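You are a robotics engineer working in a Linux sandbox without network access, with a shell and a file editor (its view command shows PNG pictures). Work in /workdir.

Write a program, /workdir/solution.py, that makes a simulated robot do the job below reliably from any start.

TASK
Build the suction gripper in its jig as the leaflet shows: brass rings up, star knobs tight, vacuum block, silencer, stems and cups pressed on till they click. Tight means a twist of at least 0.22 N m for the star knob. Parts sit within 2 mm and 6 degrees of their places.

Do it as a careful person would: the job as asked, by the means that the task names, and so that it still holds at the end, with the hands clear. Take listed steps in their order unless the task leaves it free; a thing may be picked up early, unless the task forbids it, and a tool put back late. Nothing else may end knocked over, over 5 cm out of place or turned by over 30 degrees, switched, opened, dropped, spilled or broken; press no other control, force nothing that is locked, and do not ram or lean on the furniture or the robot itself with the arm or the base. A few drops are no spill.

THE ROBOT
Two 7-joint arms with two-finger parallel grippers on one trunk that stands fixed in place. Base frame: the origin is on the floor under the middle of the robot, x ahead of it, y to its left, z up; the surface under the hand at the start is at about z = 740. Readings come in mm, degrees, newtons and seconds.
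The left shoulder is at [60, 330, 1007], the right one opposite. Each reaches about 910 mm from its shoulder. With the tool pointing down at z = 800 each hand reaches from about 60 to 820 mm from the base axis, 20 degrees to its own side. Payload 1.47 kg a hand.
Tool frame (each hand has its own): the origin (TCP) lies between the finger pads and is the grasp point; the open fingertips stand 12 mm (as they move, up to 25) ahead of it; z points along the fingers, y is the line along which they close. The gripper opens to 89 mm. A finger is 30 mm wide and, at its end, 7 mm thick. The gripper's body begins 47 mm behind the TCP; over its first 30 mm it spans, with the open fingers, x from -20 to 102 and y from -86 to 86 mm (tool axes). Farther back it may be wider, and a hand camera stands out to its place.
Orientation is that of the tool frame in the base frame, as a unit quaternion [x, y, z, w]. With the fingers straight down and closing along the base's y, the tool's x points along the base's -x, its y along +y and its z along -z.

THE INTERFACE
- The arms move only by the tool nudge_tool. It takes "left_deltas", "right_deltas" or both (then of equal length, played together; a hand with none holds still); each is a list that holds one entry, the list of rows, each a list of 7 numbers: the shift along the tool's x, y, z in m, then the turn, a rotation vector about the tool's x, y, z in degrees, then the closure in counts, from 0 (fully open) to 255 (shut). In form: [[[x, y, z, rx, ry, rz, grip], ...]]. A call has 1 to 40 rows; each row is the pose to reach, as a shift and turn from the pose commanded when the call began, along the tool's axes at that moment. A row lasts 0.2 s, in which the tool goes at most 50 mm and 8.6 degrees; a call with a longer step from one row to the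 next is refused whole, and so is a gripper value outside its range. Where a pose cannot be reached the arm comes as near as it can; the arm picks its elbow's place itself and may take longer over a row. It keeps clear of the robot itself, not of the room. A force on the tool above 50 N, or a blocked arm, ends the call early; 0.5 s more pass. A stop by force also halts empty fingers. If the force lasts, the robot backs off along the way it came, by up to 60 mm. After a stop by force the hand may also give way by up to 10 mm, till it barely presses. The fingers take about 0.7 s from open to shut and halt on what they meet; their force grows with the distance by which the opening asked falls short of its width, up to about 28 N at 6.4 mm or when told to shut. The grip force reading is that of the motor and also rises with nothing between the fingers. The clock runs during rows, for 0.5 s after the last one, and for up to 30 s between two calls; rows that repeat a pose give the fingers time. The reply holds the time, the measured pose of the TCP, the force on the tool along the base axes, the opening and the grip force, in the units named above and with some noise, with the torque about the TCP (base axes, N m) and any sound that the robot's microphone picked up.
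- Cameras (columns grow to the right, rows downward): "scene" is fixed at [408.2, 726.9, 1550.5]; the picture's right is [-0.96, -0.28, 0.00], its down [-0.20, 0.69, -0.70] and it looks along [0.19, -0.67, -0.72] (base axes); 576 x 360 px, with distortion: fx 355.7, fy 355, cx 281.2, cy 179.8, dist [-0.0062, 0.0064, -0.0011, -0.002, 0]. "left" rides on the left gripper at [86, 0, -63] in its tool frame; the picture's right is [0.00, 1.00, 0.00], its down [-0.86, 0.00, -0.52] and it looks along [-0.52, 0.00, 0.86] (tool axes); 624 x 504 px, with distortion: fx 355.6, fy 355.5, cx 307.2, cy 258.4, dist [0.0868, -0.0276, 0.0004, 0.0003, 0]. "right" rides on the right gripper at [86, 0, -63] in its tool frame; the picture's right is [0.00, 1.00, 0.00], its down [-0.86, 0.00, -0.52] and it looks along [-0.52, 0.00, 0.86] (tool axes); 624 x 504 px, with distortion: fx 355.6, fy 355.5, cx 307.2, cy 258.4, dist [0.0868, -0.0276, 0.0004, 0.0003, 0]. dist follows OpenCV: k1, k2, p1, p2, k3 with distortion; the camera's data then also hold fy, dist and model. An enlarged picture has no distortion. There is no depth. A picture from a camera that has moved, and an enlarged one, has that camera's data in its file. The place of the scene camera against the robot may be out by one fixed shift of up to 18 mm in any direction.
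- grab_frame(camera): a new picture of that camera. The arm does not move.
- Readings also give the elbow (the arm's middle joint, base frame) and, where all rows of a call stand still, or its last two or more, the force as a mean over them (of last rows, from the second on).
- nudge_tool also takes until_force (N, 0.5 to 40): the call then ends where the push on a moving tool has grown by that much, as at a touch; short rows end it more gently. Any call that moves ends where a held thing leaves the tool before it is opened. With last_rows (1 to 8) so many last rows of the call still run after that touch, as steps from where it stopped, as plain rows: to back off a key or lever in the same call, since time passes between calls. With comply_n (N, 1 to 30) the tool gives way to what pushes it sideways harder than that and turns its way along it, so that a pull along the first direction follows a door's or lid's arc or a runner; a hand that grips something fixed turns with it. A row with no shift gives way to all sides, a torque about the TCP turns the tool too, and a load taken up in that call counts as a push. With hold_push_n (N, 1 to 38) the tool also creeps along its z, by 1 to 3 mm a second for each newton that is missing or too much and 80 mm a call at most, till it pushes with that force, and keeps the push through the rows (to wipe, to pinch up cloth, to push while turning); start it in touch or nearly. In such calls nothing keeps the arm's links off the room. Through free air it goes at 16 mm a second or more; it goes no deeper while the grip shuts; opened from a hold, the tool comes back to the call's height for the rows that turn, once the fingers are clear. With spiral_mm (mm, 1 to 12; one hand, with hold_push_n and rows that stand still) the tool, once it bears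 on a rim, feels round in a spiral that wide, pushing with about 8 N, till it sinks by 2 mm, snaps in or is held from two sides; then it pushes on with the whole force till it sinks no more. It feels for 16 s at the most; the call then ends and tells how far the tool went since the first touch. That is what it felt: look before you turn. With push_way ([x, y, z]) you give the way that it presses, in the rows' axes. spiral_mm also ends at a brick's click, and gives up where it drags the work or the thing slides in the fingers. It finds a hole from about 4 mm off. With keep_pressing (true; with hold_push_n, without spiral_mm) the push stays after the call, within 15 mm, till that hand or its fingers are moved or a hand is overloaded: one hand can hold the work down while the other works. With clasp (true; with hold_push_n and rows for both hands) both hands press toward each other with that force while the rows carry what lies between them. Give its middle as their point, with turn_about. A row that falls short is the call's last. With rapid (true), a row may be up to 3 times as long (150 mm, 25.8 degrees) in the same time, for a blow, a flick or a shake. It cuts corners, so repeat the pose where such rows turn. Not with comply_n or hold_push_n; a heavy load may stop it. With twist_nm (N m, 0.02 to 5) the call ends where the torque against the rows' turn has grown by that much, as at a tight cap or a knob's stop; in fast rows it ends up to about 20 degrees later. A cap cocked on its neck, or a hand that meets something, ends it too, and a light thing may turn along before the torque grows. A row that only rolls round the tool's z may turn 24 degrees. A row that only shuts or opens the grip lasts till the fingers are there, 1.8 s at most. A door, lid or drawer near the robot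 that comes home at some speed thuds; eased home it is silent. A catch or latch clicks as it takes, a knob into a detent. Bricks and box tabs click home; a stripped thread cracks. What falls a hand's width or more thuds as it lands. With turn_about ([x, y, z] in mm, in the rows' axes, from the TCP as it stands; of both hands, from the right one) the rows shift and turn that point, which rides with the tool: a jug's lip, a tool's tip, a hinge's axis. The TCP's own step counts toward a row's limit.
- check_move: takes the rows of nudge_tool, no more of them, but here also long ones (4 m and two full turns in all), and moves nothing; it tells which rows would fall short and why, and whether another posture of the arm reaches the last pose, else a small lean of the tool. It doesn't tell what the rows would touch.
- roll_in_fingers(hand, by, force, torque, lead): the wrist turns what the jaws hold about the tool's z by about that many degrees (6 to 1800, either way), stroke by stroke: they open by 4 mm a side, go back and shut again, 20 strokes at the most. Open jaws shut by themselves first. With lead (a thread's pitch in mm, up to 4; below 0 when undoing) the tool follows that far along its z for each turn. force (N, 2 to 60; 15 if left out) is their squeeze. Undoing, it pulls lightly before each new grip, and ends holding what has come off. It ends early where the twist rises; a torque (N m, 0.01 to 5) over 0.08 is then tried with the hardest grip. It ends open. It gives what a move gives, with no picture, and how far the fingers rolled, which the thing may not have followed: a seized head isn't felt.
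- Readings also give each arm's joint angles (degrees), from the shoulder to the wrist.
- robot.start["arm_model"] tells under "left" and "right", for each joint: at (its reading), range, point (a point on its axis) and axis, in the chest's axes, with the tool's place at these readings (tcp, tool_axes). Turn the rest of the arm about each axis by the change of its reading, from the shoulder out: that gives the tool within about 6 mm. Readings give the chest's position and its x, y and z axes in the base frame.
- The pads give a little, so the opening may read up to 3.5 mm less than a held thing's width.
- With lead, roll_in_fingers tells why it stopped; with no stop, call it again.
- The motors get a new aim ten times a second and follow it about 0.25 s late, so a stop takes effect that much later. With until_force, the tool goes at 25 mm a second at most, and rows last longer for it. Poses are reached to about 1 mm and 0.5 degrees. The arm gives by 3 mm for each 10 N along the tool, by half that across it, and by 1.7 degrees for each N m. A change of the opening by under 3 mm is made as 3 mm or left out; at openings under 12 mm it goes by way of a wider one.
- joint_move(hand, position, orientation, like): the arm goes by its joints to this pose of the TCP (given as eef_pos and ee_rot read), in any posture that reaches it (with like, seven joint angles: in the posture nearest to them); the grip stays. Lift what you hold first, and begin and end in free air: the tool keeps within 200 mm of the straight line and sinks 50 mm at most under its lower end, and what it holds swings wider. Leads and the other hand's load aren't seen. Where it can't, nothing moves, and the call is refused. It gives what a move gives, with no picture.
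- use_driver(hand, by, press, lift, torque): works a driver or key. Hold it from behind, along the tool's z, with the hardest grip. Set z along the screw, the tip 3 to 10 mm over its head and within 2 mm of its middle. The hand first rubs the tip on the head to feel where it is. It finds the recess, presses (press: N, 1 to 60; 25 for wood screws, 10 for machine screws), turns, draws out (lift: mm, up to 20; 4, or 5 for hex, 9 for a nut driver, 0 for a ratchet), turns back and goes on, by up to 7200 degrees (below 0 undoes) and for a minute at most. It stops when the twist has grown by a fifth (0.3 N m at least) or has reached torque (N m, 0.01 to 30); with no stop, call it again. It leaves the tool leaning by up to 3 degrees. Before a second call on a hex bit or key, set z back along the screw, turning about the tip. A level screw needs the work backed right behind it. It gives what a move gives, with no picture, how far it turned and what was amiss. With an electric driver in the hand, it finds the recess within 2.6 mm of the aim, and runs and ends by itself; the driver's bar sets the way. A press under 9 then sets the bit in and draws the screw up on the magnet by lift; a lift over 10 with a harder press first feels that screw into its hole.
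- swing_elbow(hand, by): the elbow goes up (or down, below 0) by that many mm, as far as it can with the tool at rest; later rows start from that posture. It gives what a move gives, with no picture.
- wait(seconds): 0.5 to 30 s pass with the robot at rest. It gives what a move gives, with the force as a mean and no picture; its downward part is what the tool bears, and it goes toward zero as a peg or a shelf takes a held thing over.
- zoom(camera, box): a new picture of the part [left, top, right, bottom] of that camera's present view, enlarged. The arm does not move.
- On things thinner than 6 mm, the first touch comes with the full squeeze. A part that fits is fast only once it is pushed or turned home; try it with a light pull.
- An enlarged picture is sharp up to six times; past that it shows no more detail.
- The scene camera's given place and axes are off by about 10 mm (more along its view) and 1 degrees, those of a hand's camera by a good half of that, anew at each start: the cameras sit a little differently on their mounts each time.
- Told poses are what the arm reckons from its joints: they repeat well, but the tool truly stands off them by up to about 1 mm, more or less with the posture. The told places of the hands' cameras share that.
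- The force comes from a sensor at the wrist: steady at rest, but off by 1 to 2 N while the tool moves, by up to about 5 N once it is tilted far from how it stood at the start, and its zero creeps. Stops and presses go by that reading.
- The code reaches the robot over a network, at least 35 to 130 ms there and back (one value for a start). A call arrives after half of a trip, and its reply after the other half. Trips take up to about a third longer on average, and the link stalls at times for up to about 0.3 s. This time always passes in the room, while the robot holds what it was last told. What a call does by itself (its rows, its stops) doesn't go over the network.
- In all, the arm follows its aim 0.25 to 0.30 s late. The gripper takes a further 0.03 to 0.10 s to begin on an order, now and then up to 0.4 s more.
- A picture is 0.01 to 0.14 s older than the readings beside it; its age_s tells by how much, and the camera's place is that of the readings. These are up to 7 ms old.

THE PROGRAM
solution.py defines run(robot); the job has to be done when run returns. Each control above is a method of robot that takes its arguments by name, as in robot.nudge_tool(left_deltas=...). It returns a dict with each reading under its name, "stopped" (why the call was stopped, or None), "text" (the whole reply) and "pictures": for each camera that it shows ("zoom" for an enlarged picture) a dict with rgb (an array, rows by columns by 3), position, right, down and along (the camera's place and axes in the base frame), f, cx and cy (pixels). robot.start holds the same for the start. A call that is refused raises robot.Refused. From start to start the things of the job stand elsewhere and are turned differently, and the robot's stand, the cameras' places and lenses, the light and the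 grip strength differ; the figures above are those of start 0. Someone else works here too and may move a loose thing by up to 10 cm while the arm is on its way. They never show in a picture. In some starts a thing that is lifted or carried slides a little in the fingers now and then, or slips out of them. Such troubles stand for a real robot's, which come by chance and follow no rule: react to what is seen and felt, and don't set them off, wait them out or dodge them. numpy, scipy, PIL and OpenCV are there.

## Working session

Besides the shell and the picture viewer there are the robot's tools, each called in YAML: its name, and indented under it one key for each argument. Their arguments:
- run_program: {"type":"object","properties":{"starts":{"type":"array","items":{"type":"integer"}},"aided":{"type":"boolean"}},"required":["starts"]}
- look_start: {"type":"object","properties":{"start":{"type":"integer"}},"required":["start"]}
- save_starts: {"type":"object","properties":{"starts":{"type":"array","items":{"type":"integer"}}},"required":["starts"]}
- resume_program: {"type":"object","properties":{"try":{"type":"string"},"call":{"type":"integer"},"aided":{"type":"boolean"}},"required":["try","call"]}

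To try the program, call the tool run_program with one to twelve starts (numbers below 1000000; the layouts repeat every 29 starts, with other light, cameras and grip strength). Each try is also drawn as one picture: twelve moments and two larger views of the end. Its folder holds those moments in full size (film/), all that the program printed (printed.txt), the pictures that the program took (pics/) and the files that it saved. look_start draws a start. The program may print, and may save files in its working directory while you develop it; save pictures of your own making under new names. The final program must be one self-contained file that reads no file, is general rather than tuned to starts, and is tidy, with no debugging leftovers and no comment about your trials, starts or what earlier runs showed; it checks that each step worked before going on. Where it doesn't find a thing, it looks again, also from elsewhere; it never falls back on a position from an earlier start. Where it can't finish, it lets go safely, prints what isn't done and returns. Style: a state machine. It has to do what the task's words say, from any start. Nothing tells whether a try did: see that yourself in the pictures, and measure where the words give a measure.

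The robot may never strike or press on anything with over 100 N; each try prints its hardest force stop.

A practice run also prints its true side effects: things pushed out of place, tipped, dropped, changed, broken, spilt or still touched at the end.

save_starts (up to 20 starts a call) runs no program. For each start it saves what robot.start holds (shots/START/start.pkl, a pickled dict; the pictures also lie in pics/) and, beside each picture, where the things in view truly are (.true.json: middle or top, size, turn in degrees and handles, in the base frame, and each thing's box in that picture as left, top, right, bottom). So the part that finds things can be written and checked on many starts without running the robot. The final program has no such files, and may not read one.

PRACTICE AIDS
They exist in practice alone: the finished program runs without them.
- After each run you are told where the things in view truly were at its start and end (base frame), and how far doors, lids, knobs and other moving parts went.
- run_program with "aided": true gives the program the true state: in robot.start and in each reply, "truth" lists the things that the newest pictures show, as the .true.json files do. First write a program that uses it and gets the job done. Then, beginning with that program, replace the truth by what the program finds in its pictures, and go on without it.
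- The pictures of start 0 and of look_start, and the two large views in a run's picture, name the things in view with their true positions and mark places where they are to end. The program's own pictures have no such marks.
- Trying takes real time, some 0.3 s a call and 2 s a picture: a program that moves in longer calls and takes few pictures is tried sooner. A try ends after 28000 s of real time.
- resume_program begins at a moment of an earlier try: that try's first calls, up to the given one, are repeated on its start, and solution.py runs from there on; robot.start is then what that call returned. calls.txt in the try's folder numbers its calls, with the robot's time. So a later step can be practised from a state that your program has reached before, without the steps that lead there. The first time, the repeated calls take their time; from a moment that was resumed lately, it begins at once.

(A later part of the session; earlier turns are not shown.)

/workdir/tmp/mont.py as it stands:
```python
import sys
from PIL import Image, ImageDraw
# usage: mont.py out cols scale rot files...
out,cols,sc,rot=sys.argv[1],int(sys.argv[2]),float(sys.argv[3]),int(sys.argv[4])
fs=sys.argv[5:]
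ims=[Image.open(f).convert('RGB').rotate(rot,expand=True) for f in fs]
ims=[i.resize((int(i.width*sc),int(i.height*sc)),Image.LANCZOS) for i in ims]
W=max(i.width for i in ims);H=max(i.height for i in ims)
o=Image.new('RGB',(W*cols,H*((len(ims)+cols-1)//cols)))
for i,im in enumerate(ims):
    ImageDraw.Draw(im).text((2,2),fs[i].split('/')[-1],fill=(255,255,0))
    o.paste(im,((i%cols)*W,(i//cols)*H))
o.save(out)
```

run_program:
  starts: [1]
  aided: true

```text
start 1: the program ran to its end; ended at 64 s after 56 calls; force stops 0; side effects: none; picture: runs/006_start1/film.png
truly, at the start (base frame, mm): main beam middle [360.0, 133.0, 769.0], turned -140.0 degrees; cross arm middle [453.0, 296.0, 746.0], turned -94.0 degrees; cross arm middle [578.0, 354.0, 746.0], turned 8.0 degrees; cup stem middle [579.0, -356.0, 749.0], turned -91.0 degrees; suction cup middle [551.0, 118.0, 751.0], turned 114.0 degrees; cup stem middle [278.0, 2.0, 749.0], turned -171.0 degrees; suction cup middle [600.0, -113.0, 751.0], turned 63.0 degrees; star knob middle [537.0, 489.0, 751.0], turned 61.0 degrees; cup stem middle [660.0, -146.0, 749.0], turned -177.0 degrees; suction cup middle [421.0, -183.0, 751.0], turned 35.0 degrees; cup stem middle [437.0, -277.0, 749.0], turned 173.0 degrees; suction cup middle [285.0, -223.0, 751.0], turned 90.0 degrees; star knob middle [315.0, 274.0, 751.0], turned 104.0 degrees; vacuum block middle [360.0, -155.0, 752.0], turned -85.0 degrees; silencer middle [584.0, -12.0, 748.0], turned -139.0 degrees; gripper leaflet middle [748.0, 146.0, 873.0], turned -92.0 degrees
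truly, at the end (base frame, mm): main beam middle [360.0, 133.0, 769.0], turned -140.0 degrees; cross arm middle [453.0, 296.0, 746.0], turned -94.0 degrees; cross arm middle [578.0, 354.0, 746.0], turned 8.0 degrees; cup stem middle [579.0, -356.0, 749.0], turned -91.0 degrees; suction cup middle [551.0, 118.0, 751.0], turned 114.0 degrees; cup stem middle [278.0, 2.0, 749.0], turned -171.0 degrees; suction cup middle [600.0, -113.0, 751.0], turned 63.0 degrees; star knob middle [537.0, 489.0, 751.0], turned 61.0 degrees; cup stem middle [660.0, -146.0, 749.0], turned -177.0 degrees; suction cup middle [421.0, -183.0, 751.0], turned 35.0 degrees; cup stem middle [437.0, -277.0, 749.0], turned 173.0 degrees; suction cup middle [285.0, -223.0, 751.0], turned 90.0 degrees; star knob middle [315.0, 274.0, 751.0], turned 104.0 degrees; vacuum block middle [360.0, -155.0, 752.0], turned -85.0 degrees; silencer middle [584.0, -12.0, 748.0], turned -139.0 degrees; gripper leaflet middle [748.0, 146.0, 873.0], turned -92.0 degrees
.1, -156.3] stop None pics []
28.5 right cmd [489.4 -12.  885.2] pos [486.5, -19.4, 860.1] rerr [-0.   3.7 -0.1] F [0.2, 0.5, 0.0] T [-0.05, 0.02, -0.05] op 88.9 0.1 J [111.9, 30.6, -75.7, 137.3, -51.4, 1.9, -81.6] stop None pics []
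31.8 right cmd [ 580.2 -222.   937.9] pos [580.7, -229.6, 907.0] rerr [ 0.   3.6 -0.2] F [0.0, 0.4, 0.0] T [-0.06, 0.0, 0.01] op 88.9 0.2 J [22.3, 26.1, -15.3, 91.2, 8.6, 77.2, -175.4] stop None pics []
35.2 right cmd [ 377.2 -222.   917.3] pos [376.6, -230.0, 899.2] rerr [-0.1  3.8 -0.3] F [-0.2, 0.5, -0.1] T [-0.06, -0.03, -0.05] op 88.9 0.2 J [-2.0, -44.5, 17.0, 181.2, -48.4, -2.0, -116.3] stop None pics []
38.0 right cmd [ 400. -400. 1050.] pos [407.3, -407.3, 1030.6] rerr [-0.3  3.6 -0.2] F [0.0, 0.3, -0.1] T [-0.05, 0.0, 0.0] op 88.9 0.0 J [41.2, -30.5, -42.8, 125.7, -19.8, 82.0, -173.4] stop None pics []
40.3 left cmd [382.2 274.  873.9] pos [382.3, 274.2, 874.0] rerr [-0.1 -0.  -0.1] F [0.1, 0.1, -0.2] T [-0.01, 0.01, 0.0] op 88.9 0.1 J [52.9, -16.7, -43.2, 144.5, -11.0, 58.2, -161.3] stop None pics []
43.2 left cmd [233.1 321.3 888.2] pos [296.4, 301.3, 882.4] rerr [ -4.4  24.  -12.5] F [0.1, 0.1, 0.3] T [0.0, 0.02, -0.02] op 88.9 0.1 J [39.8, -105.1, -60.7, 181.1, -66.5, 81.6, -156.1] stop None pics []
46.8 left cmd [517.6 296.  948.9] pos [580.2, 334.2, 822.2] rerr [ -4.   24.  -12.5] F [0.5, 0.1, 0.0] T [-0.01, 0.08, 0.02] op 88.9 0.2 J [146.1, -71.3, -109.8, 64.6, -50.6, 112.7, -140.3] stop None pics []
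50.1 left cmd [297.9 296.  918.3] pos [371.0, 288.8, 880.6] rerr [-13.1  24.1  -3. ] F [0.3, -0.3, 0.1] T [0.03, 0.03, 0.03] op 88.9 0.1 J [75.4, -64.1, -55.8, 165.2, -78.0, 75.3, -101.6] stop None pics []
53.5 left cmd [424.6 133.  971.9] pos [534.4, 153.9, 854.8] rerr [ -4.5  23.8 -12.6] F [0.0, -0.2, -0.1] T [0.03, 0.03, -0.02] op 88.9 0.1 J [158.1, -65.6, -110.0, 72.3, -38.0, 106.4, -122.7] stop None pics []
56.9 left cmd [204.9 133.  941.3] pos [326.0, 108.5, 913.5] rerr [-13.2  24.1  -2.9] F [0.2, -0.1, 0.1] T [0.02, 0.02, 0.02] op 88.9 0.0 J [115.1, -40.1, -53.9, 148.1, -59.8, 76.3, -76.9] stop None pics []
60.2 left cmd [534.6  50.  962.9] pos [601.6, 99.7, 806.7] rerr [ -5.1  16.2 -12. ] F [0.2, 0.1, -0.1] T [0.0, 0.05, 0.0] op 88.9 0.0 J [175.1, -82.5, -96.9, 46.0, -64.2, 112.4, -124.3] stop None pics []
63.6 left cmd [314.9  50.  932.3] pos [385.8, 56.5, 837.4] rerr [-13.   16.3  -2.2] F [0.3, -0.4, 0.0] T [0.05, 0.02, 0.04] op 88.9 0.0 J [149.9, -60.7, -85.3, 139.3, -91.9, 93.5, -62.4] stop None pics []
```

```bash
cd /workdir/runs/006_start1; cut -c1-200 printed.txt | head -9; python3 ../../tmp/mont.py ../../tmp/m.png 3 0.9 180 stem_top.png cup_top.png block_top.png stem_side.png cup_side.png block_side.png sil_top.png sil_side.png knob_top.png
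```

```text
2.2 left cmd [ 400.  400. 1050.] pos [399.7, 400.0, 1050.5] rerr [0.1 0.  0. ] F [-0.2, 0.3, 0.2] T [-0.04, -0.04, -0.01] op 88.9 0.1 J [37.9, -34.6, -37.5, 127.1, -20.3, 82.2, -171.5] stop None pics 
4.5 right cmd [ 504.2 -277.   871.9] pos [504.3, -277.3, 872.0] rerr [ 0.1 -0.1  0.1] F [-0.2, 0.2, 0.2] T [-0.02, -0.04, 0.0] op 88.9 0.0 J [121.4, -25.9, -109.2, 118.9, -24.8, 64.8, -154.3] stop Non
7.5 right cmd [ 342.4 -277.   886.2] pos [362.6, -277.0, 883.8] rerr [-0.1  6.8  0.2] F [0.3, 0.4, 0.3] T [-0.06, 0.06, -0.04] op 88.9 0.0 J [26.1, -51.9, -35.6, 181.1, -90.1, 21.6, -106.9] stop None 
10.9 right cmd [ 488.2 -183.   873.9] pos [506.3, -182.8, 854.4] rerr [ 0.   6.8 -0.2] F [-0.3, 0.3, -0.2] T [-0.05, -0.03, 0.01] op 88.9 0.1 J [44.2, 22.8, -31.4, 108.3, 16.4, 69.5, -175.1] stop None
14.2 right cmd [ 326.4 -183.   888.2] pos [347.1, -183.1, 887.8] rerr [ 0.   6.8 -0.3] F [0.2, 0.6, -0.1] T [-0.06, 0.01, -0.05] op 88.9 0.0 J [28.9, -40.9, 0.6, 176.2, -68.8, 19.9, -89.5] stop None p
17.5 right cmd [ 427.2 -155.   874.9] pos [445.5, -154.7, 862.3] rerr [ 0.   6.6 -0.2] F [-0.5, 0.5, 0.0] T [-0.07, -0.07, 0.02] op 88.9 0.0 J [56.2, 13.2, -36.5, 120.0, 14.4, 66.0, -168.6] stop None 
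20.9 right cmd [ 265.4 -155.   889.2] pos [286.2, -154.9, 895.7] rerr [ 0.1  6.8 -0.2] F [0.1, 0.6, 0.0] T [-0.07, 0.01, -0.06] op 88.9 0.1 J [50.2, -53.3, 6.3, 179.9, -48.9, 38.2, -89.5] stop None pi
24.8 right cmd [651.2 -12.  870.9] pos [646.9, -20.2, 835.2] rerr [-0.   3.7  0.1] F [-0.5, 0.2, 0.0] T [-0.03, -0.08, 0.01] op 88.9 0.0 J [27.7, 67.5, -7.2, 32.0, 12.2, 93.1, -156.3] stop None pics [
28.5 right cmd [489.4 -12.  885.2] pos [486.5, -19.4, 860.1] rerr [-0.   3.7 -0.1] F [0.2, 0.5, 0.0] T [-0.05, 0.02, -0.05] op 88.9 0.1 J [111.9, 30.6, -75.7, 137.3, -51.4, 1.9, -81.6] stop None pics 
```

View /workdir/tmp/m.png

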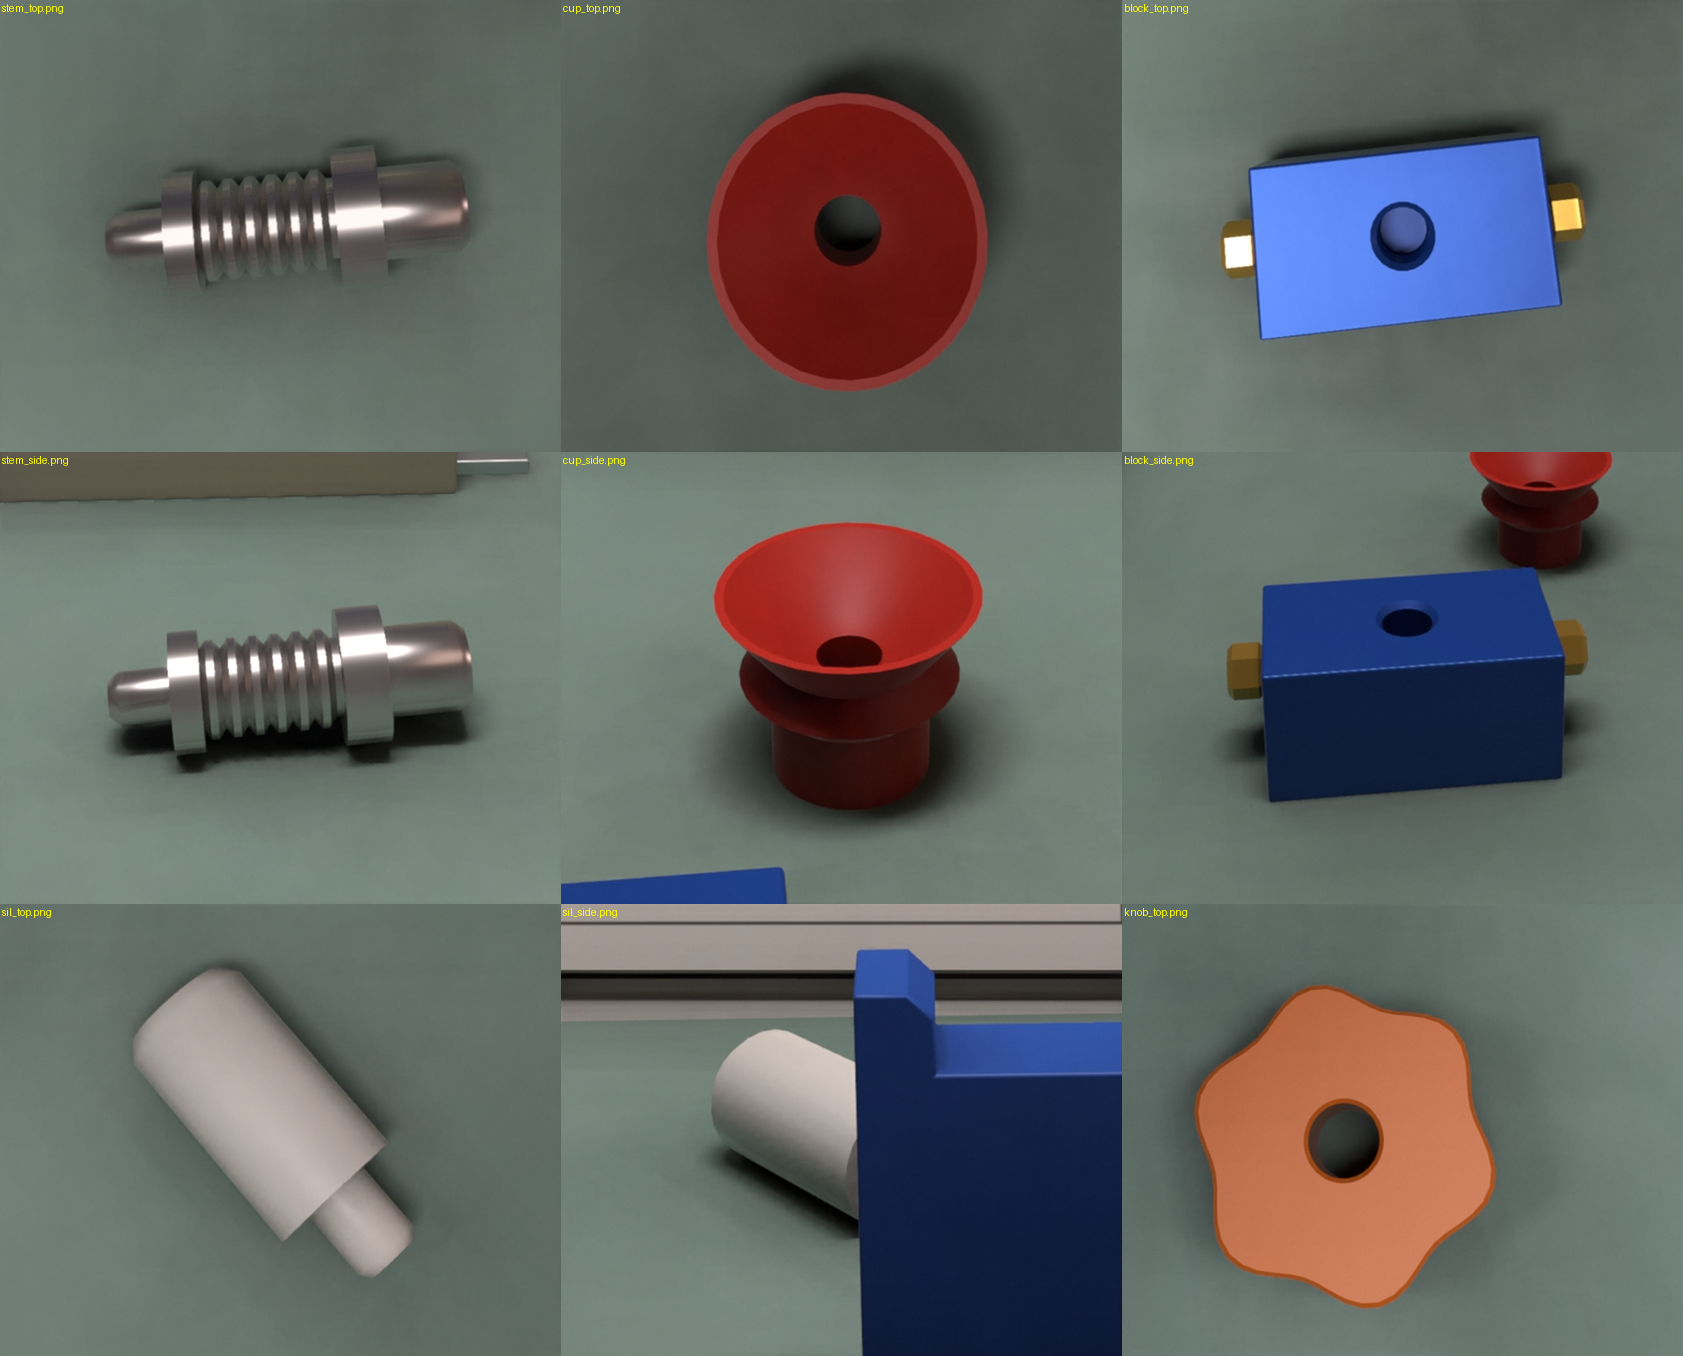

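```bash
cd /workdir/runs/006_start1; python3 ../../tmp/mont.py ../../tmp/m.png 3 0.9 180 rack_top.png rack_side.png knob_side.png arm_top.png arm_side.png beam_top.png beam_side.png jig_top.png jig_side.png
```

```text
(no output)
```

View /workdir/tmp/m.png

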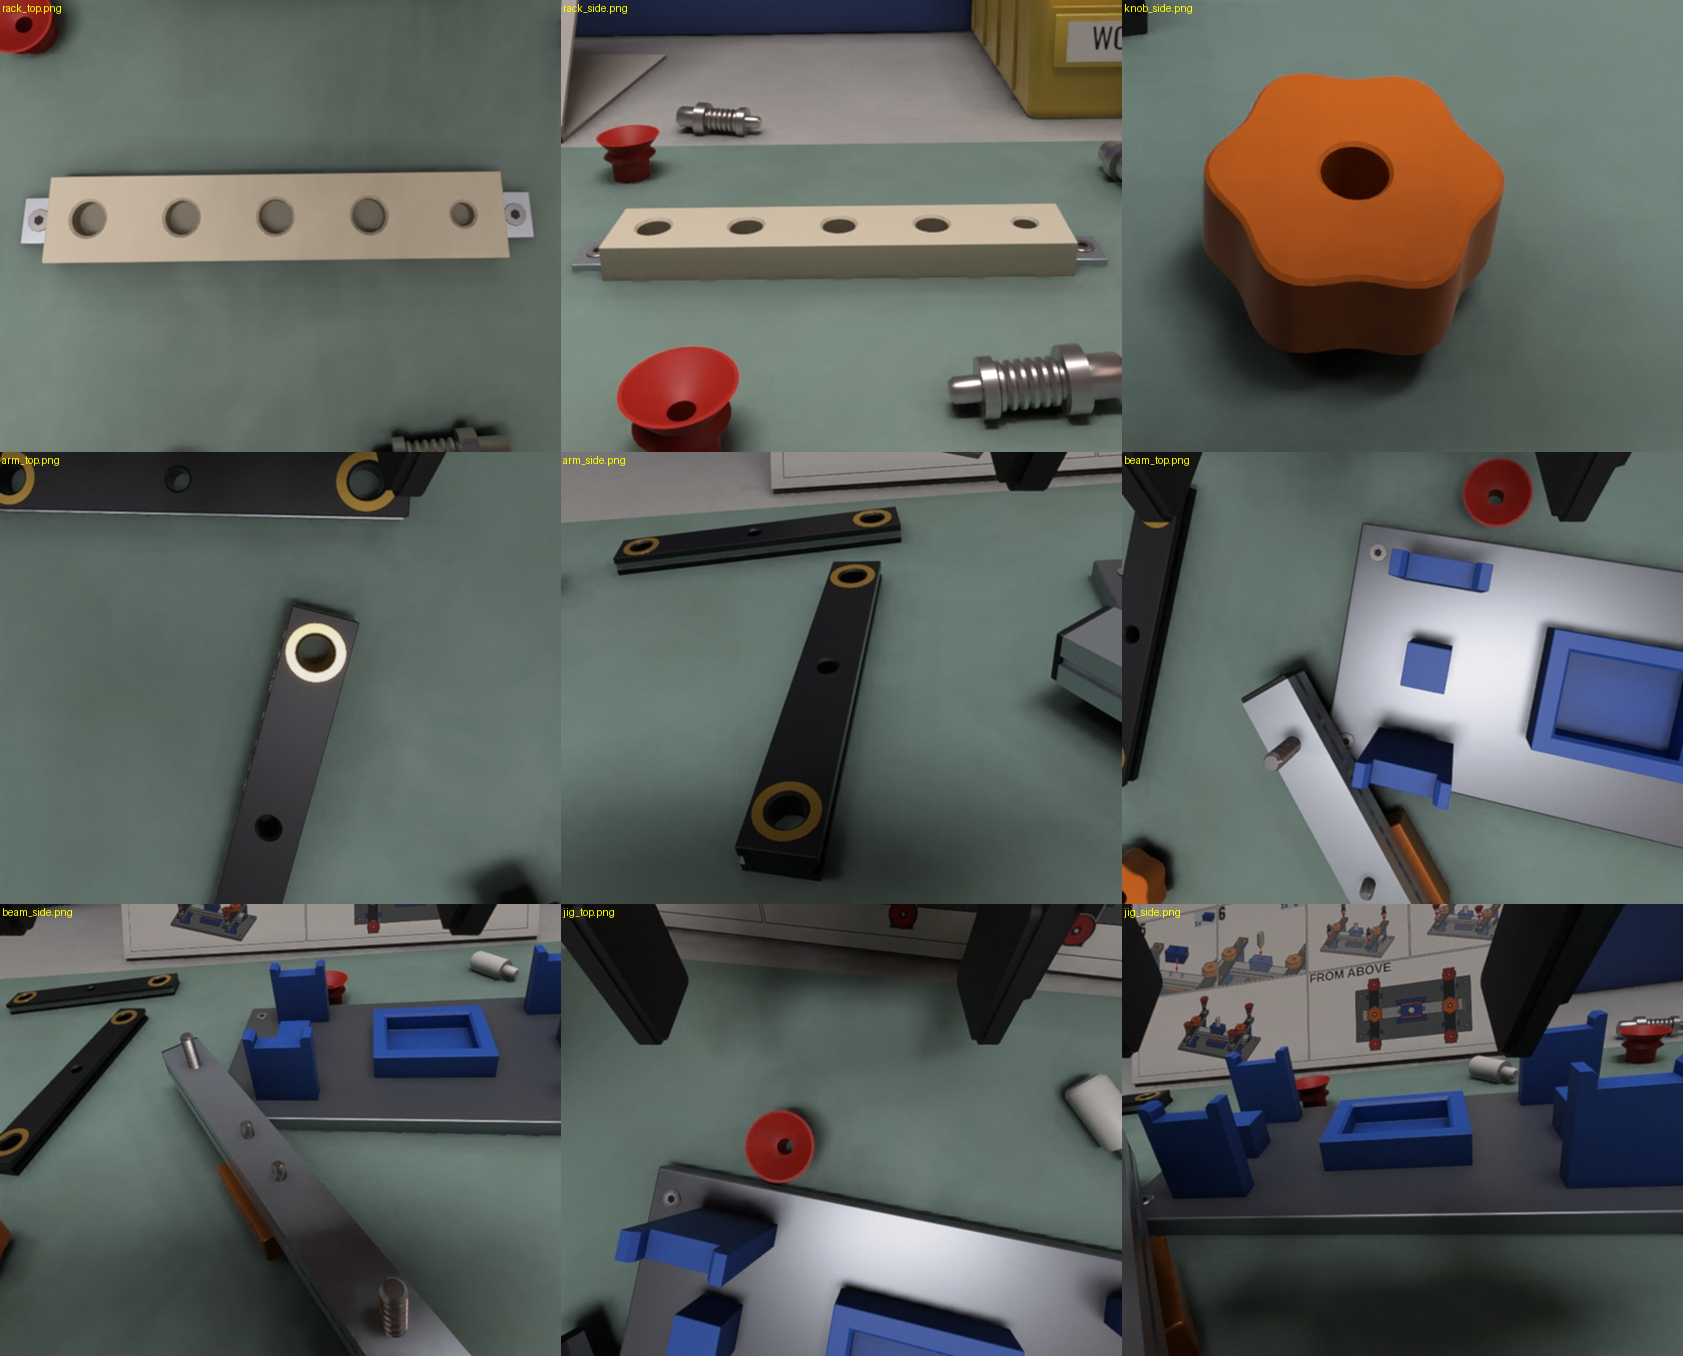

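```bash
cd /workdir; cat > tmp/k1.py <<'EOF'
import pickle,glob,numpy as np
from scipy.spatial.transform import Rotation as Rot
for s in (0,5,9):
    d=pickle.load(open(f'shots/{s}/start.pkl','rb'))
    for side in ('left','right'):
        m=d['arm_model'][side]
        P=np.array(m['point']);A=np.array(m['axis']);tcp=np.array(m['tcp']);T=np.array(m['tool_axes']).T
        # bring to zero
        for i in range(7):
            R=Rot.from_rotvec(A[i]*np.radians(-m['at'][i])).as_matrix()
            P[i+1:]=(P[i+1:]-P[i])@R.T+P[i];A[i+1:]=A[i+1:]@R.T;tcp=R@(tcp-P[i])+P[i];T=R@T
        if s==0: print(side,np.round(P,1).tolist(),np.round(A,3).tolist())
        print(np.round(tcp,1),np.round(T,3).tolist())
def fk(side,q):
    d=pickle.load(open('shots/1/start.pkl','rb'));m=d['arm_model'][side]
    P=np.array(m['point']);A=np.array(m['axis']);tcp=np.array(m['tcp']);T=np.array(m['tool_axes']).T
    for i in range(7):
        R=Rot.from_rotvec(A[i]*np.radians(q[i]-m['at'][i])).as_matrix()
        P[i+1:]=(P[i+1:]-P[i])@R.T+P[i];A[i+1:]=A[i+1:]@R.T;tcp=R@(tcp-P[i])+P[i];T=R@T
    return tcp+d['chest position'],T,P+d['chest position']
for f in sorted(glob.glob('runs/006_start1/*_full.pkl')):
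    r=pickle.load(open(f,'rb'))
    for side in ('left','right'):
        if side+'_joint angles' not in r: print(f,r.keys());break
        p,T,P=fk(side,r[side+'_joint angles'])
        print(side,np.round(p-r[side+'_eef_pos'],1),np.round(P[3]-r[side+'_elbow'],1),end=' | ')
    print()
    break
import re
for l in open('runs/006_start1/printed.txt'):
    side=l.split()[1]
    pos=eval(re.search(r'pos (\[.*?\])',l).group(1));J=eval(re.search(r'J (\[.*?\])',l).group(1))
    p,T,P=fk(side,J); print(side,np.round(p-pos,1),np.round(P[3]),np.round(P[4]))
EOF
python3 tmp/k1.py
```

```text
left [[60.0, 330.0, 0.0], [60.0, 330.0, 0.0], [60.0, 329.9, 293.0], [112.5, 330.0, 293.0], [35.0, 330.0, 635.5], [35.0, 330.0, 635.5], [-41.0, 330.0, 732.5]] [[0.0, 0.0, -1.0], [0.0, 1.0, 0.0], [0.0, 0.0, -1.0], [0.0, 1.0, 0.0], [-0.0, 0.0, -1.0], [0.0, 1.0, 0.0], [-0.0, 0.0, -1.0]]
[-40.9 330.  882.3] [[-1.0, -0.0, 0.0], [0.0, -1.0, -0.0], [0.0, -0.0, 1.0]]
right [[60.0, -330.0, 0.0], [60.0, -330.0, 0.0], [60.0, -330.0, 293.0], [112.5, -330.0, 293.0], [35.0, -330.0, 635.6], [35.0, -330.0, 635.6], [-40.9, -330.0, 732.6]] [[0.0, 0.0, 1.0], [-0.0, 1.0, 0.0], [0.0, -0.0, 1.0], [-0.0, 1.0, 0.0], [0.0, -0.0, 1.0], [-0.0, 1.0, 0.0], [0.0, 0.0, 1.0]]
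[ -40.9 -330.1  882.4] [[-1.0, 0.0, 0.0], [-0.0, -1.0, 0.0], [0.0, 0.0, 1.0]]
[-41.  330.  882.3] [[-1.0, -0.0, -0.0], [0.0, -1.0, 0.0], [-0.0, 0.0, 1.0]]
[ -40.9 -330.   882.4] [[-1.0, 0.0, -0.0], [-0.0, -1.0, 0.0], [-0.0, 0.0, 1.0]]
[-40.9 330.1 882.3] [[-1.0, -0.0, -0.0], [0.0, -1.0, -0.0], [-0.0, -0.0, 1.0]]
[ -40.8 -330.   882.3] [[-1.0, -0.0, 0.0], [0.0, -1.0, 0.0], [0.0, 0.0, 1.0]]
runs/006_start1/arm_side_full.pkl dict_keys(['stopped', 'text', 'taken', 'truth', 'pictures'])

left [-0.1 -0.3 -0.5] [ -24.  437. 1272.] [ 325.  411. 1297.]
right [-0.5  0.7 -0.1] [ 177. -426. 1263.] [ 479. -309. 1127.]
right [-0.3  0.4 -0.4] [-110. -447. 1222.] [ 183. -349. 1055.]
right [ 0.2 -0.2  0.4] [ 190. -241. 1260.] [ 505. -189. 1113.]
right [-0.3  0.3 -0.3] [ -73. -403. 1263.] [ 185. -259. 1074.]
right [ 0.  -0.6 -0.3] [ 146. -257. 1283.] [ 445. -170. 1120.]
right [-0.  -0.2 -0.3] [ -75. -483. 1224.] [ 124. -231. 1082.]
right [0.6 0.2 0.5] [ 321. -201. 1071.] [ 637.  -51. 1092.]
right [ 0.5 -0.2  0.5] [  47. -162. 1253.] [ 322.  -95. 1045.]
right [0.6 0.  0.4] [ 227. -276. 1248.] [ 566. -236. 1165.]
right [-0.   0.5  0.2] [-109. -309. 1251.] [ 181. -298. 1053.]
right [-0.1  0.4 -0. ] [  -3. -433. 1279.] [ 348. -418. 1281.]
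left [0.1 0.3 0.2] [  60.  390. 1299.] [ 354.  298. 1130.]
left [-0.1  0.5 -0. ] [-133.  551.  956.] [ 155.  392. 1079.]
left [-0.2  0.4  0.1] [ 323.  447. 1084.] [ 663.  363. 1065.]
left [0.3 0.3 0.3] [  39.  584. 1162.] [ 250.  308. 1108.]
left [0.  0.1 0.3] [ 333.  387. 1112.] [ 629.  199. 1091.]
left [0.1 0.3 0.2] [ 169.  462. 1251.] [ 234.  131. 1154.]
left [0.4 0.4 0.1] [ 355.  303. 1039.] [ 664.  138. 1055.]
left [0.1 0.4 0.1] [ 306.  412. 1154.] [ 279.   72. 1072.]
```

```bash
mkdir -p /workdir/src; cd /workdir; cat > tmp/kin.py <<'EOF'
import numpy as np
from scipy.spatial.transform import Rotation as Rot
SH={'left':np.array([60,330,1007.]),'right':np.array([60,-330,1007.])}
SG={'left':-1,'right':1}
def fk(side,q):
    offs=[(0,0,0),(0,0,0),(0,0,0),(52.5,0,293),(-77.5,0,342.5),(0,0,0),(-76,0,97)]
    p=SH[side].copy();R=np.eye(3);P=[];A=[]
    for i in range(7):
        p=p+R@np.array(offs[i],float)
        a=np.array([0,1.,0]) if i%2 else np.array([0,0,SG[side]*1.])
        P.append(p);A.append(R@a)
        R=R@Rot.from_rotvec(a*np.radians(q[i])).as_matrix()
    return p+R@[0,0,149.8],R@np.diag([-1,-1,1.]),np.array(P),np.array(A)
def swivel(side,q):
    p,R,P,A=fk(side,q)
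    n=P[4]-P[0];n/=np.linalg.norm(n)
    up=np.array([0,0,1.])-n*n[2];up/=np.linalg.norm(up)
    out=np.cross(up,n)*(-SG[side])
    e=P[3]-P[0]
    return np.degrees(np.arctan2(e@out,e@up))
if __name__=='__main__':
    import re,pickle
    for l in open('runs/006_start1/printed.txt'):
        side=l.split()[1]
        pos=eval(re.search(r'pos (\[.*?\])',l).group(1));J=eval(re.search(r'J (\[.*?\])',l).group(1))
        p,T,P,A=fk(side,J); print(side,pos,np.round(p-pos,1),J,round(swivel(side,J)))
    for s in range(8):
        d=pickle.load(open(f'shots/{s}/start.pkl','rb'))
        print([round(swivel(k,d[k+'_joint angles'])) for k in SH])
EOF
python3 tmp/kin.py
```

```text
left [399.7, 400.0, 1050.5] [-0.2 -0.5 -0.6] [37.9, -34.6, -37.5, 127.1, -20.3, 82.2, -171.5] 30
right [504.3, -277.3, 872.0] [-0.5  0.3 -0.2] [121.4, -25.9, -109.2, 118.9, -24.8, 64.8, -154.3] 25
right [362.6, -277.0, 883.8] [-0.3  0.  -0.5] [26.1, -51.9, -35.6, 181.1, -90.1, 21.6, -106.9] 29
right [506.3, -182.8, 854.4] [ 0.1 -0.5  0.3] [44.2, 22.8, -31.4, 108.3, 16.4, 69.5, -175.1] -12
right [347.1, -183.1, 887.8] [-0.3  0.1 -0.4] [28.9, -40.9, 0.6, 176.2, -68.8, 19.9, -89.5] 0
right [445.5, -154.7, 862.3] [-0.1 -0.8 -0.4] [56.2, 13.2, -36.5, 120.0, 14.4, 66.0, -168.6] -8
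right [286.2, -154.9, 895.7] [-0.1 -0.4 -0.4] [50.2, -53.3, 6.3, 179.9, -48.9, 38.2, -89.5] -6
right [646.9, -20.2, 835.2] [ 0.4 -0.1  0.3] [27.7, 67.5, -7.2, 32.0, 12.2, 93.1, -156.3] -7
right [486.5, -19.4, 860.1] [ 0.5 -0.4  0.5] [111.9, 30.6, -75.7, 137.3, -51.4, 1.9, -81.6] -30
right [580.7, -229.6, 907.0] [ 0.5 -0.2  0.3] [22.3, 26.1, -15.3, 91.2, 8.6, 77.2, -175.4] -7
right [376.6, -230.0, 899.2] [0.1 0.3 0.1] [-2.0, -44.5, 17.0, 181.2, -48.4, -2.0, -116.3] -13
right [407.3, -407.3, 1030.6] [-0.2  0.1 -0.2] [41.2, -30.5, -42.8, 125.7, -19.8, 82.0, -173.4] 28
left [382.3, 274.2, 874.0] [0. 0. 0.] [52.9, -16.7, -43.2, 144.5, -11.0, 58.2, -161.3] 12
left [296.4, 301.3, 882.4] [-0.1  0.2 -0.2] [39.8, -105.1, -60.7, 181.1, -66.5, 81.6, -156.1] 94
left [580.2, 334.2, 822.2] [-0.3  0.1 -0. ] [146.1, -71.3, -109.8, 64.6, -50.6, 112.7, -140.3] 64
left [371.0, 288.8, 880.6] [ 0.1 -0.   0.1] [75.4, -64.1, -55.8, 165.2, -78.0, 75.3, -101.6] 57
left [534.4, 153.9, 854.8] [-0.1 -0.2  0.2] [158.1, -65.6, -110.0, 72.3, -38.0, 106.4, -122.7] 60
left [326.0, 108.5, 913.5] [-0.1  0.1 -0.1] [115.1, -40.1, -53.9, 148.1, -59.8, 76.3, -76.9] 37
left [601.6, 99.7, 806.7] [ 0.3  0.1 -0.1] [175.1, -82.5, -96.9, 46.0, -64.2, 112.4, -124.3] 81
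left [385.8, 56.5, 837.4] [-0.   0.2 -0.1] [149.9, -60.7, -85.3, 139.3, -91.9, 93.5, -62.4] 62
[10, 37]
[4, 36]
[-1, 57]
[0, -28]
[-1, -31]
[-33, 1]
[14, 29]
[16, 21]
```

```bash
cd /workdir; cat > tmp/base.py <<'EOF'
import numpy as np, json, pickle, time
from PIL import Image
from scipy.spatial.transform import Rotation as Rot, Slerp
np.set_printoptions(suppress=True,precision=2,linewidth=200)
DOWN=np.diag([-1.,1.,-1.]); UP=np.array([0,0,1.])
def Rz(a): return Rot.from_euler('z',a,degrees=True).as_matrix()
def Ry(a): return Rot.from_euler('y',a,degrees=True).as_matrix()
def Rx(a): return Rot.from_euler('x',a,degrees=True).as_matrix()
def unit(v): return v/np.maximum(np.linalg.norm(v,axis=-1,keepdims=True),1e-9)
def dot(a,b): return (a*b).sum(-1)
SH={'left':np.array([60,330,1007.]),'right':np.array([60,-330,1007.])}
SG={'left':-1,'right':1}
def ik(side,p,R,swivel=15.):
    p=np.atleast_2d(p); R=R.reshape(-1,3,3); S=SH[side]; sg=SG[side]
    z=R[:,:,2]; L1=np.hypot(52.5,293); L2=np.hypot(77.5,342.5); sw=np.radians(swivel)
    base=p-246.8*z; W=base-76*unit(base-S)*0.5
    for _ in range(12):
        d=np.linalg.norm(W-S,axis=1); n=unit(W-S); dc=np.clip(d,60,L1+L2-.01)
        up=unit(UP-n*n[:,2:]); e=up*np.cos(sw)-sg*np.cross(up,n)*np.sin(sw)
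        a=(L1**2-L2**2+dc**2)/(2*dc)
        E=S+n*a[:,None]+e*np.sqrt(np.maximum(L1**2-a*a,0))[:,None]
        k=np.cross(e,n); v=unit(W-E)
        f=(v*342.5+np.cross(k,v)*77.5)/L2
        j=unit(np.cross(f,z)); x6=np.cross(j,z)
        W=base+76*x6
    v=unit(E-S); u=(v*293-np.cross(k,v)*52.5)/L1
    ang=lambda a,b,ax: np.degrees(np.arctan2(dot(np.cross(a,b),ax),dot(a,b)))
    s=np.where(dot(u,n*[1,1,0])>0,1,-1)
    az=np.arctan2(s*u[:,1],s*u[:,0]); y1=np.stack([-np.sin(az),np.cos(az),0*az],1)
    q=np.stack([sg*np.degrees(az),s*np.degrees(np.arccos(np.clip(u[:,2],-1,1))),sg*ang(y1,k,u),(ang(u,f,k)+90)%360-90,sg*ang(k,j,f),ang(f,z,j),sg*ang(x6,-R[:,:,0],z)],1)
    return q,d,E,W
def fk(side,q):
    offs=[(0,0,0),(0,0,0),(0,0,0),(52.5,0,293),(-77.5,0,342.5),(0,0,0),(-76,0,97)]
    p=SH[side].copy();R=np.eye(3);P=[];A=[]
    for i in range(7):
        p=p+R@np.array(offs[i],float)
        a=np.array([0,1.,0]) if i%2 else np.array([0,0,SG[side]*1.])
        P.append(p);A.append(R@a)
        R=R@Rot.from_rotvec(a*np.radians(q[i])).as_matrix()
    return p+R@[0,0,149.8],R@np.diag([-1,-1,1.]),np.array(P),np.array(A)
def swivel(side,q):
    p,R,P,A=fk(side,q)
    n=unit(P[4]-P[0]); up=unit(UP-n*n[2]); out=np.cross(up,n)*(-SG[side]); e=P[3]-P[0]
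    return np.degrees(np.arctan2(e@out,e@up))
class Arm:
    def __init__(s,robot,side):
        s.r=robot; s.side=side; s.grip=0
        s.sync(robot.start)
    def sync(s,r):
        s.last=r; k=s.side
        s.p=np.array(r[k+'_eef_pos'],float); s.R=Rot.from_quat(r[k+'_ee_rot']).as_matrix()
        s.q=np.array(r[k+'_joint angles']); s.F=np.array(r[k+'_force']); s.T=np.array(r[k+'_wrist_torque']); s.op=r[k+'_opening']
    def rows(s,poses):
        out=[]
        for p,R,g in poses:
            d=s.R.T@(p-s.p)/1000; rv=Rot.from_matrix(s.R.T@R).as_rotvec(degrees=True)
            out.append([*map(float,d),*map(float,rv),float(g)])
        return out
    def go(s,p=None,R=None,g=None,step=40,rstep=8,hold=1,tag='',**kw):
        p=s.p.copy() if p is None else np.array(p,float); R=s.R.copy() if R is None else R
        if g is not None: s.grip=g
        rv=Rot.from_matrix(s.R.T@R).as_rotvec()
        n=int(max(1,np.ceil(np.linalg.norm(p-s.p)/step),np.ceil(np.degrees(np.linalg.norm(rv))/rstep)))
        poses=[(s.p+(p-s.p)*i/n,s.R@Rot.from_rotvec(rv*i/n).as_matrix(),s.grip) for i in range(1,n+1)]
        poses+=[poses[-1]]*hold
        while poses:
            ch,poses=poses[:40],poses[40:]
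            r=s.r.nudge_tool(**{s.side+'_deltas':[s.rows(ch)]},**kw)
            s.sync(r)
            if r['stopped']: break
        s.show(r,tag,p,R)
        return r
    def rel(s,d,**kw): return s.go(s.p+np.array(d,float),**kw)
    def jump(s,p,R,sw=15,tag='jump'):
        q=ik(s.side,np.array(p,float),R,sw)[0][0]
        r=s.r.joint_move(hand=s.side,position=[float(x) for x in p],orientation=Rot.from_matrix(R).as_quat().tolist(),like=q.tolist())
        s.sync(r); s.show(r,tag,np.array(p,float),R)
        if abs(q-s.q).max()>10: print('   like',q.round())
        return r
    def show(s,r,tag='',p=None,R=None):
        k=s.side
        e='' if p is None else f"err {(s.p-p).round(1)} {Rot.from_matrix(R.T@s.R).as_rotvec(degrees=True).round(1)}"
        known=('time_s','left','right','chest')
        extra=[l for l in r['text'].split('\n') if not l.startswith(known) and not l.startswith('truth')]
        print(r['time_s'],k[0],tag,s.p,e,'F',s.F,'T',s.T,'op',s.op,r[k+'_finger_force'],'J',s.q.round().astype(int),'sw',round(swivel(k,s.q)),*extra)
def snap(robot,cam,name,box=None,A=None):
    r=robot.zoom(camera=cam,box=box) if box else robot.grab_frame(camera=cam)
    p=r['pictures']['zoom' if box else cam]
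    Image.fromarray(p['rgb']).save(name+'.png')
    if A is not None: r['tool']=(A.p,A.R,A.op,A.q)
    pickle.dump(r,open(name+'.pkl','wb'))
    return p
def proj(p,X):
    d=np.array(X,float)-p['position']
    z=d@p['along']
    return np.array([p['cx']+p['f']*(d@p['right'])/z,p['cy']+p['f']*(d@p['down'])/z]).T
CAM=np.array([86,0,-63.]); AL=np.array([-.5176,0,.8556]); DN=np.array([-.8556,0,-.5176])
def campose(A):
    return dict(position=A.p+A.R@CAM,along=A.R@AL,down=A.R@DN,right=A.R[:,1],f=355.6,cx=307.2,cy=258.4)
def zoomat(A,name,X,size):
    p=campose(A)
    u,v=proj(p,X); d=(np.array(X)-p['position'])@p['along']
    h=min(max(size/2*p['f']/d,42),250)
    w=h*624/504
    u=np.clip(u,w,624-w);v=np.clip(v,h,504-h)
    return snap(A.r,A.side,name,[int(x) for x in (u-w,v-h,u+w,v+h)],A)
def viewpose(X,dist,yaw=0,tilt=0,up=0.35):
    Rt=Rz(yaw)@Ry(-tilt)@DOWN
    d=unit(AL-up*DN)
    return np.array(X)-Rt@d*dist-Rt@CAM,Rt
EOF
cat > tmp/e1.py <<'EOF'
def run(robot):
    L=Arm(robot,'left'); R=Arm(robot,'right')
    J=np.array([472,50,760.])
    R.jump([300,-450,1050],Rz(-90)@DOWN)
    for yaw in (10,90,170,250,320):
        L.jump(J+[0,0,190],Rz(yaw)@DOWN)
        L.go(J+[0,0,190],Rz(yaw)@DOWN)
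        zoomat(L,f'jigL{yaw}',J,260)
    for yaw,tilt in ((300,35),(250,40)):
        p,Rt=viewpose(J,330,yaw,tilt)
        L.jump(p,Rt); L.go(p,Rt)
        zoomat(L,f'jigLs{yaw}',J,220)
    B=np.array([360,133,770.])
    for yaw,tilt,d in ((310,-10,300),(220,-10,300),(310,30,300),(220,45,300),(130,-10,300)):
        p,Rt=viewpose(B,d,yaw,tilt)
        if ik('left',p,Rt)[1][0]<215: continue
        L.jump(p,Rt); L.go(p,Rt)
        zoomat(L,f'beam{yaw}_{tilt}',B,200)
    # look at the other gripper
    G=np.array([450,-120,950.])
    R.jump(G,DOWN@Rz(0)); 
    p,Rt=viewpose(G+[0,0,60],330,270,55,0.25)
    L.jump(p,Rt); L.go(p,Rt)
    for yaw in (0,-90):
        R.go(G,Rz(yaw)@DOWN)
        for g in ((0,128,200,255) if yaw==-90 else (0,255)):
            R.go(G,Rz(yaw)@DOWN,g=g,hold=3)
            zoomat(L,f'grip{yaw}_{g}',G+[0,0,40],200)
            pickle.dump((R.p,R.R,R.op),open(f'grip{yaw}_{g}.pose','wb'))
            if g in (0,255): snap(robot,'left',f'gripfull{yaw}_{g}',A=L)
    for g in (0,60,128,170,200,230,255):
        R.go(g=g,hold=3); snap(robot,'right',f'own{g}',A=R)
    t=time.time()
    for i in range(4):
        for X in ([600,-400,800],[500,-50,850],[320,-200,800]):
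            R.go(X,Rz(-60)@DOWN)
    print(time.time()-t)
EOF
cat tmp/base.py tmp/e1.py > solution.py; python3 -c "
import sys; sys.path.insert(0,'tmp')
from base import *
for side in SH:
  for yaw,t in ((0,0),(100,20),(-60,45)):
    R=Rz(yaw)@Ry(-t)@DOWN;p=np.array([500,50,800.])
    q,d,E,W=ik(side,p,R,15); pp,RR,_,_=fk(side,q[0]); print(q,d,pp,abs(RR-R).max(),swivel(side,q[0]))
"
```

```text
[[   0.53   27.56   33.86  115.39  -22.06   43.35 -132.3 ]] [450.41] [500.  50. 800.] 6.686181644489288e-16 15.000000000000005
[[ 16.21  35.87  26.08  98.1  -29.91  68.47 -24.11]] [515.12] [500.  50. 800.] 4.996003610813204e-16 14.999999999999996
[[ -8.51  23.98  39.51 127.4  111.94  10.83  34.45]] [399.51] [515.34  52.49 805.51] 2.955431636546259e-16 15.000000000000012
[[  18.44   35.86   26.13   99.84  -20.01   48.94 -126.43]] [509.09] [500.  50. 800.] 3.5110310006035807e-16 15.000000000000005
[[  9.75  32.49  28.78 110.91   6.23  31.86 108.46]] [468.18] [500.  50. 800.] 3.3306690738754696e-16 14.999999999999996
[[ 42.48  50.54  19.58  78.27 -53.42  85.87 -41.03]] [575.11] [500.  50. 800.] 2.220446049250313e-16 14.999999999999996
```

run_program:
  starts: [1]
  aided: true

```text
start 1: the program ran to its end; ended at 126 s after 81 calls; force stops 0; side effects: none; picture: runs/007_start1/film.png
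truly, at the start (base frame, mm): main beam middle [360.0, 133.0, 769.0], turned -140.0 degrees; cross arm middle [453.0, 296.0, 746.0], turned -94.0 degrees; cross arm middle [578.0, 354.0, 746.0], turned 8.0 degrees; cup stem middle [579.0, -356.0, 749.0], turned -91.0 degrees; suction cup middle [551.0, 118.0, 751.0], turned 114.0 degrees; cup stem middle [278.0, 2.0, 749.0], turned -171.0 degrees; suction cup middle [600.0, -113.0, 751.0], turned 63.0 degrees; star knob middle [537.0, 489.0, 751.0], turned 61.0 degrees; cup stem middle [660.0, -146.0, 749.0], turned -177.0 degrees; suction cup middle [421.0, -183.0, 751.0], turned 35.0 degrees; cup stem middle [437.0, -277.0, 749.0], turned 173.0 degrees; suction cup middle [285.0, -223.0, 751.0], turned 90.0 degrees; star knob middle [315.0, 274.0, 751.0], turned 104.0 degrees; vacuum block middle [360.0, -155.0, 752.0], turned -85.0 degrees; silencer middle [584.0, -12.0, 748.0], turned -139.0 degrees; gripper leaflet middle [748.0, 146.0, 873.0], turned -92.0 degrees
truly, at the end (base frame, mm): main beam middle [360.0, 133.0, 769.0], turned -140.0 degrees; cross arm middle [453.0, 296.0, 746.0], turned -94.0 degrees; cross arm middle [578.0, 354.0, 746.0], turned 8.0 degrees; cup stem middle [579.0, -356.0, 749.0], turned -91.0 degrees; suction cup middle [551.0, 118.0, 751.0], turned 114.0 degrees; cup stem middle [278.0, 2.0, 749.0], turned -171.0 degrees; suction cup middle [600.0, -113.0, 751.0], turned 63.0 degrees; star knob middle [537.0, 489.0, 751.0], turned 61.0 degrees; cup stem middle [660.0, -146.0, 749.0], turned -177.0 degrees; suction cup middle [421.0, -183.0, 751.0], turned 35.0 degrees; cup stem middle [437.0, -277.0, 749.0], turned 173.0 degrees; suction cup middle [285.0, -223.0, 751.0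], turned 90.0 degrees; star knob middle [315.0, 274.0, 751.0], turned 104.0 degrees; vacuum block middle [360.0, -155.0, 752.0], turned -85.0 degrees; silencer middle [584.0, -12.0, 748.0], turned -139.0 degrees; gripper leaflet middle [748.0, 146.0, 873.0], turned -92.0 degrees
0.5  0.3  0.1] T [-0.05 -0.07  0.  ] op 29.9 0.1 J [ 88  -7 -58 124  -7  60 -56] sw 7
89.9 r  [ 450.6 -120.2  950.6] err [0. 0. 0.] [0. 0. 0.] F [-0.5  0.2  0.1] T [-0.04 -0.07  0.  ] op 18.7 0.0 J [ 88  -7 -58 124  -7  60 -56] sw 7
91.9 r  [ 450.6 -120.2  950.6] err [0. 0. 0.] [0. 0. 0.] F [-0.5  0.3  0.1] T [-0.04 -0.07  0.  ] op 7.9 0.0 J [ 88  -7 -58 124  -7  60 -56] sw 7
94.4 r  [ 450.6 -120.2  950.6] err [0. 0. 0.] [0. 0. 0.] F [-0.4  0.2  0.1] T [-0.03 -0.05  0.  ] op 0.0 22.0 J [ 88  -7 -58 124  -7  60 -56] sw 7
97.4 r  [ 600.2 -400.1  800.5] err [ 0.2 -0.1  0.5] [ 0.1 -0.3 -0.3] F [-0.1  0.5  0. ] T [-0.07 -0.02  0.  ] op 0.0 22.0 J [  34   37  -46  109   34   49 -150] sw -26
100.3 r  [500.8 -49.4 851. ] err [0.8 0.6 1. ] [-0.2 -0.  -0.1] F [-0.4  0.2  0. ] T [-0.03 -0.05  0.  ] op 0.0 22.0 J [  77   26  -48  113   25   51 -105] sw -19
102.6 r  [ 319.5 -199.2  800.7] err [-0.5  0.8  0.7] [-0.1  0.1  0.4] F [-0.4  0.2 -0.3] T [-0.03 -0.06 -0.01] op 0.0 22.0 J [ 73 -22 -53 163 -32  35 -70] sw 18
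105.3 r  [ 600.8 -400.1  799. ] err [ 0.8 -0.1 -1. ] [0.1 0.2 0. ] F [-0.1  0.1 -0.2] T [-0.02 -0.02  0.  ] op 0.0 22.2 J [ 130  -38 -132  108  -36   51 -104] sw 27
108.2 r  [498.2 -49.2 849. ] err [-1.8  0.8 -1. ] [0.1 0.1 0. ] F [-0.1  0.2 -0.1] T [-0.03 -0.02  0.  ] op 0.0 22.2 J [ 161  -30 -123  113  -32   54  -66] sw 26
110.3 r  [ 321.5 -200.1  800.5] err [ 1.5 -0.1  0.5] [-0.3  0.  -0.1] F [-0.1  0.1 -0.2] T [-0.01 -0.01  0.  ] op 0.0 22.3 J [ 80 -26 -61 162 -39  38 -66] sw 23
113.0 r  [ 599.9 -400.9  800.5] err [-0.1 -0.9  0.5] [ 0.2 -0.3 -0.2] F [-0.3  0.1 -0.1] T [-0.02 -0.05  0.  ] op 0.0 22.4 J [ 125  -41 -126  108  -42   53 -100] sw 33
115.9 r  [500.9 -48.7 850.4] err [0.9 1.3 0.4] [ 0.3 -0.   0.1] F [-0.4 -0.2  0.2] T [ 0.01 -0.05  0.  ] op 0.0 21.9 J [ 158  -35 -118  112  -37   57  -62] sw 31
118.2 r  [ 319.8 -200.2  798.9] err [-0.2 -0.2 -1.1] [-0.3 -0.1  0. ] F [-0.2  0.5  0. ] T [-0.08 -0.03  0.  ] op 0.0 22.5 J [ 85 -30 -66 162 -46  40 -61] sw 28
120.9 r  [ 599.5 -400.9  799. ] err [-0.5 -0.9 -1. ] [-0.   0.2  0. ] F [-0.4  0.   0. ] T [ 0.   -0.05  0.  ] op 0.0 22.2 J [ 121  -46 -120  107  -48   57  -97] sw 39
123.8 r  [500.5 -49.3 849.3] err [ 0.5  0.7 -0.7] [ 0.1 -0.1  0. ] F [-0.4  0.  -0.3] T [ 0.   -0.07  0.  ] op 0.0 21.8 J [ 155  -38 -113  112  -42   59  -59] sw 36
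126.0 r  [ 320.3 -199.5  800.6] err [0.3 0.5 0.6] [0. 0. 0.] F [-0.3  0.5 -0.1] T [-0.07 -0.04  0.  ] op 0.0 22.4 J [ 89 -35 -70 161 -50  44 -58] sw 33
19.76913547515869
```

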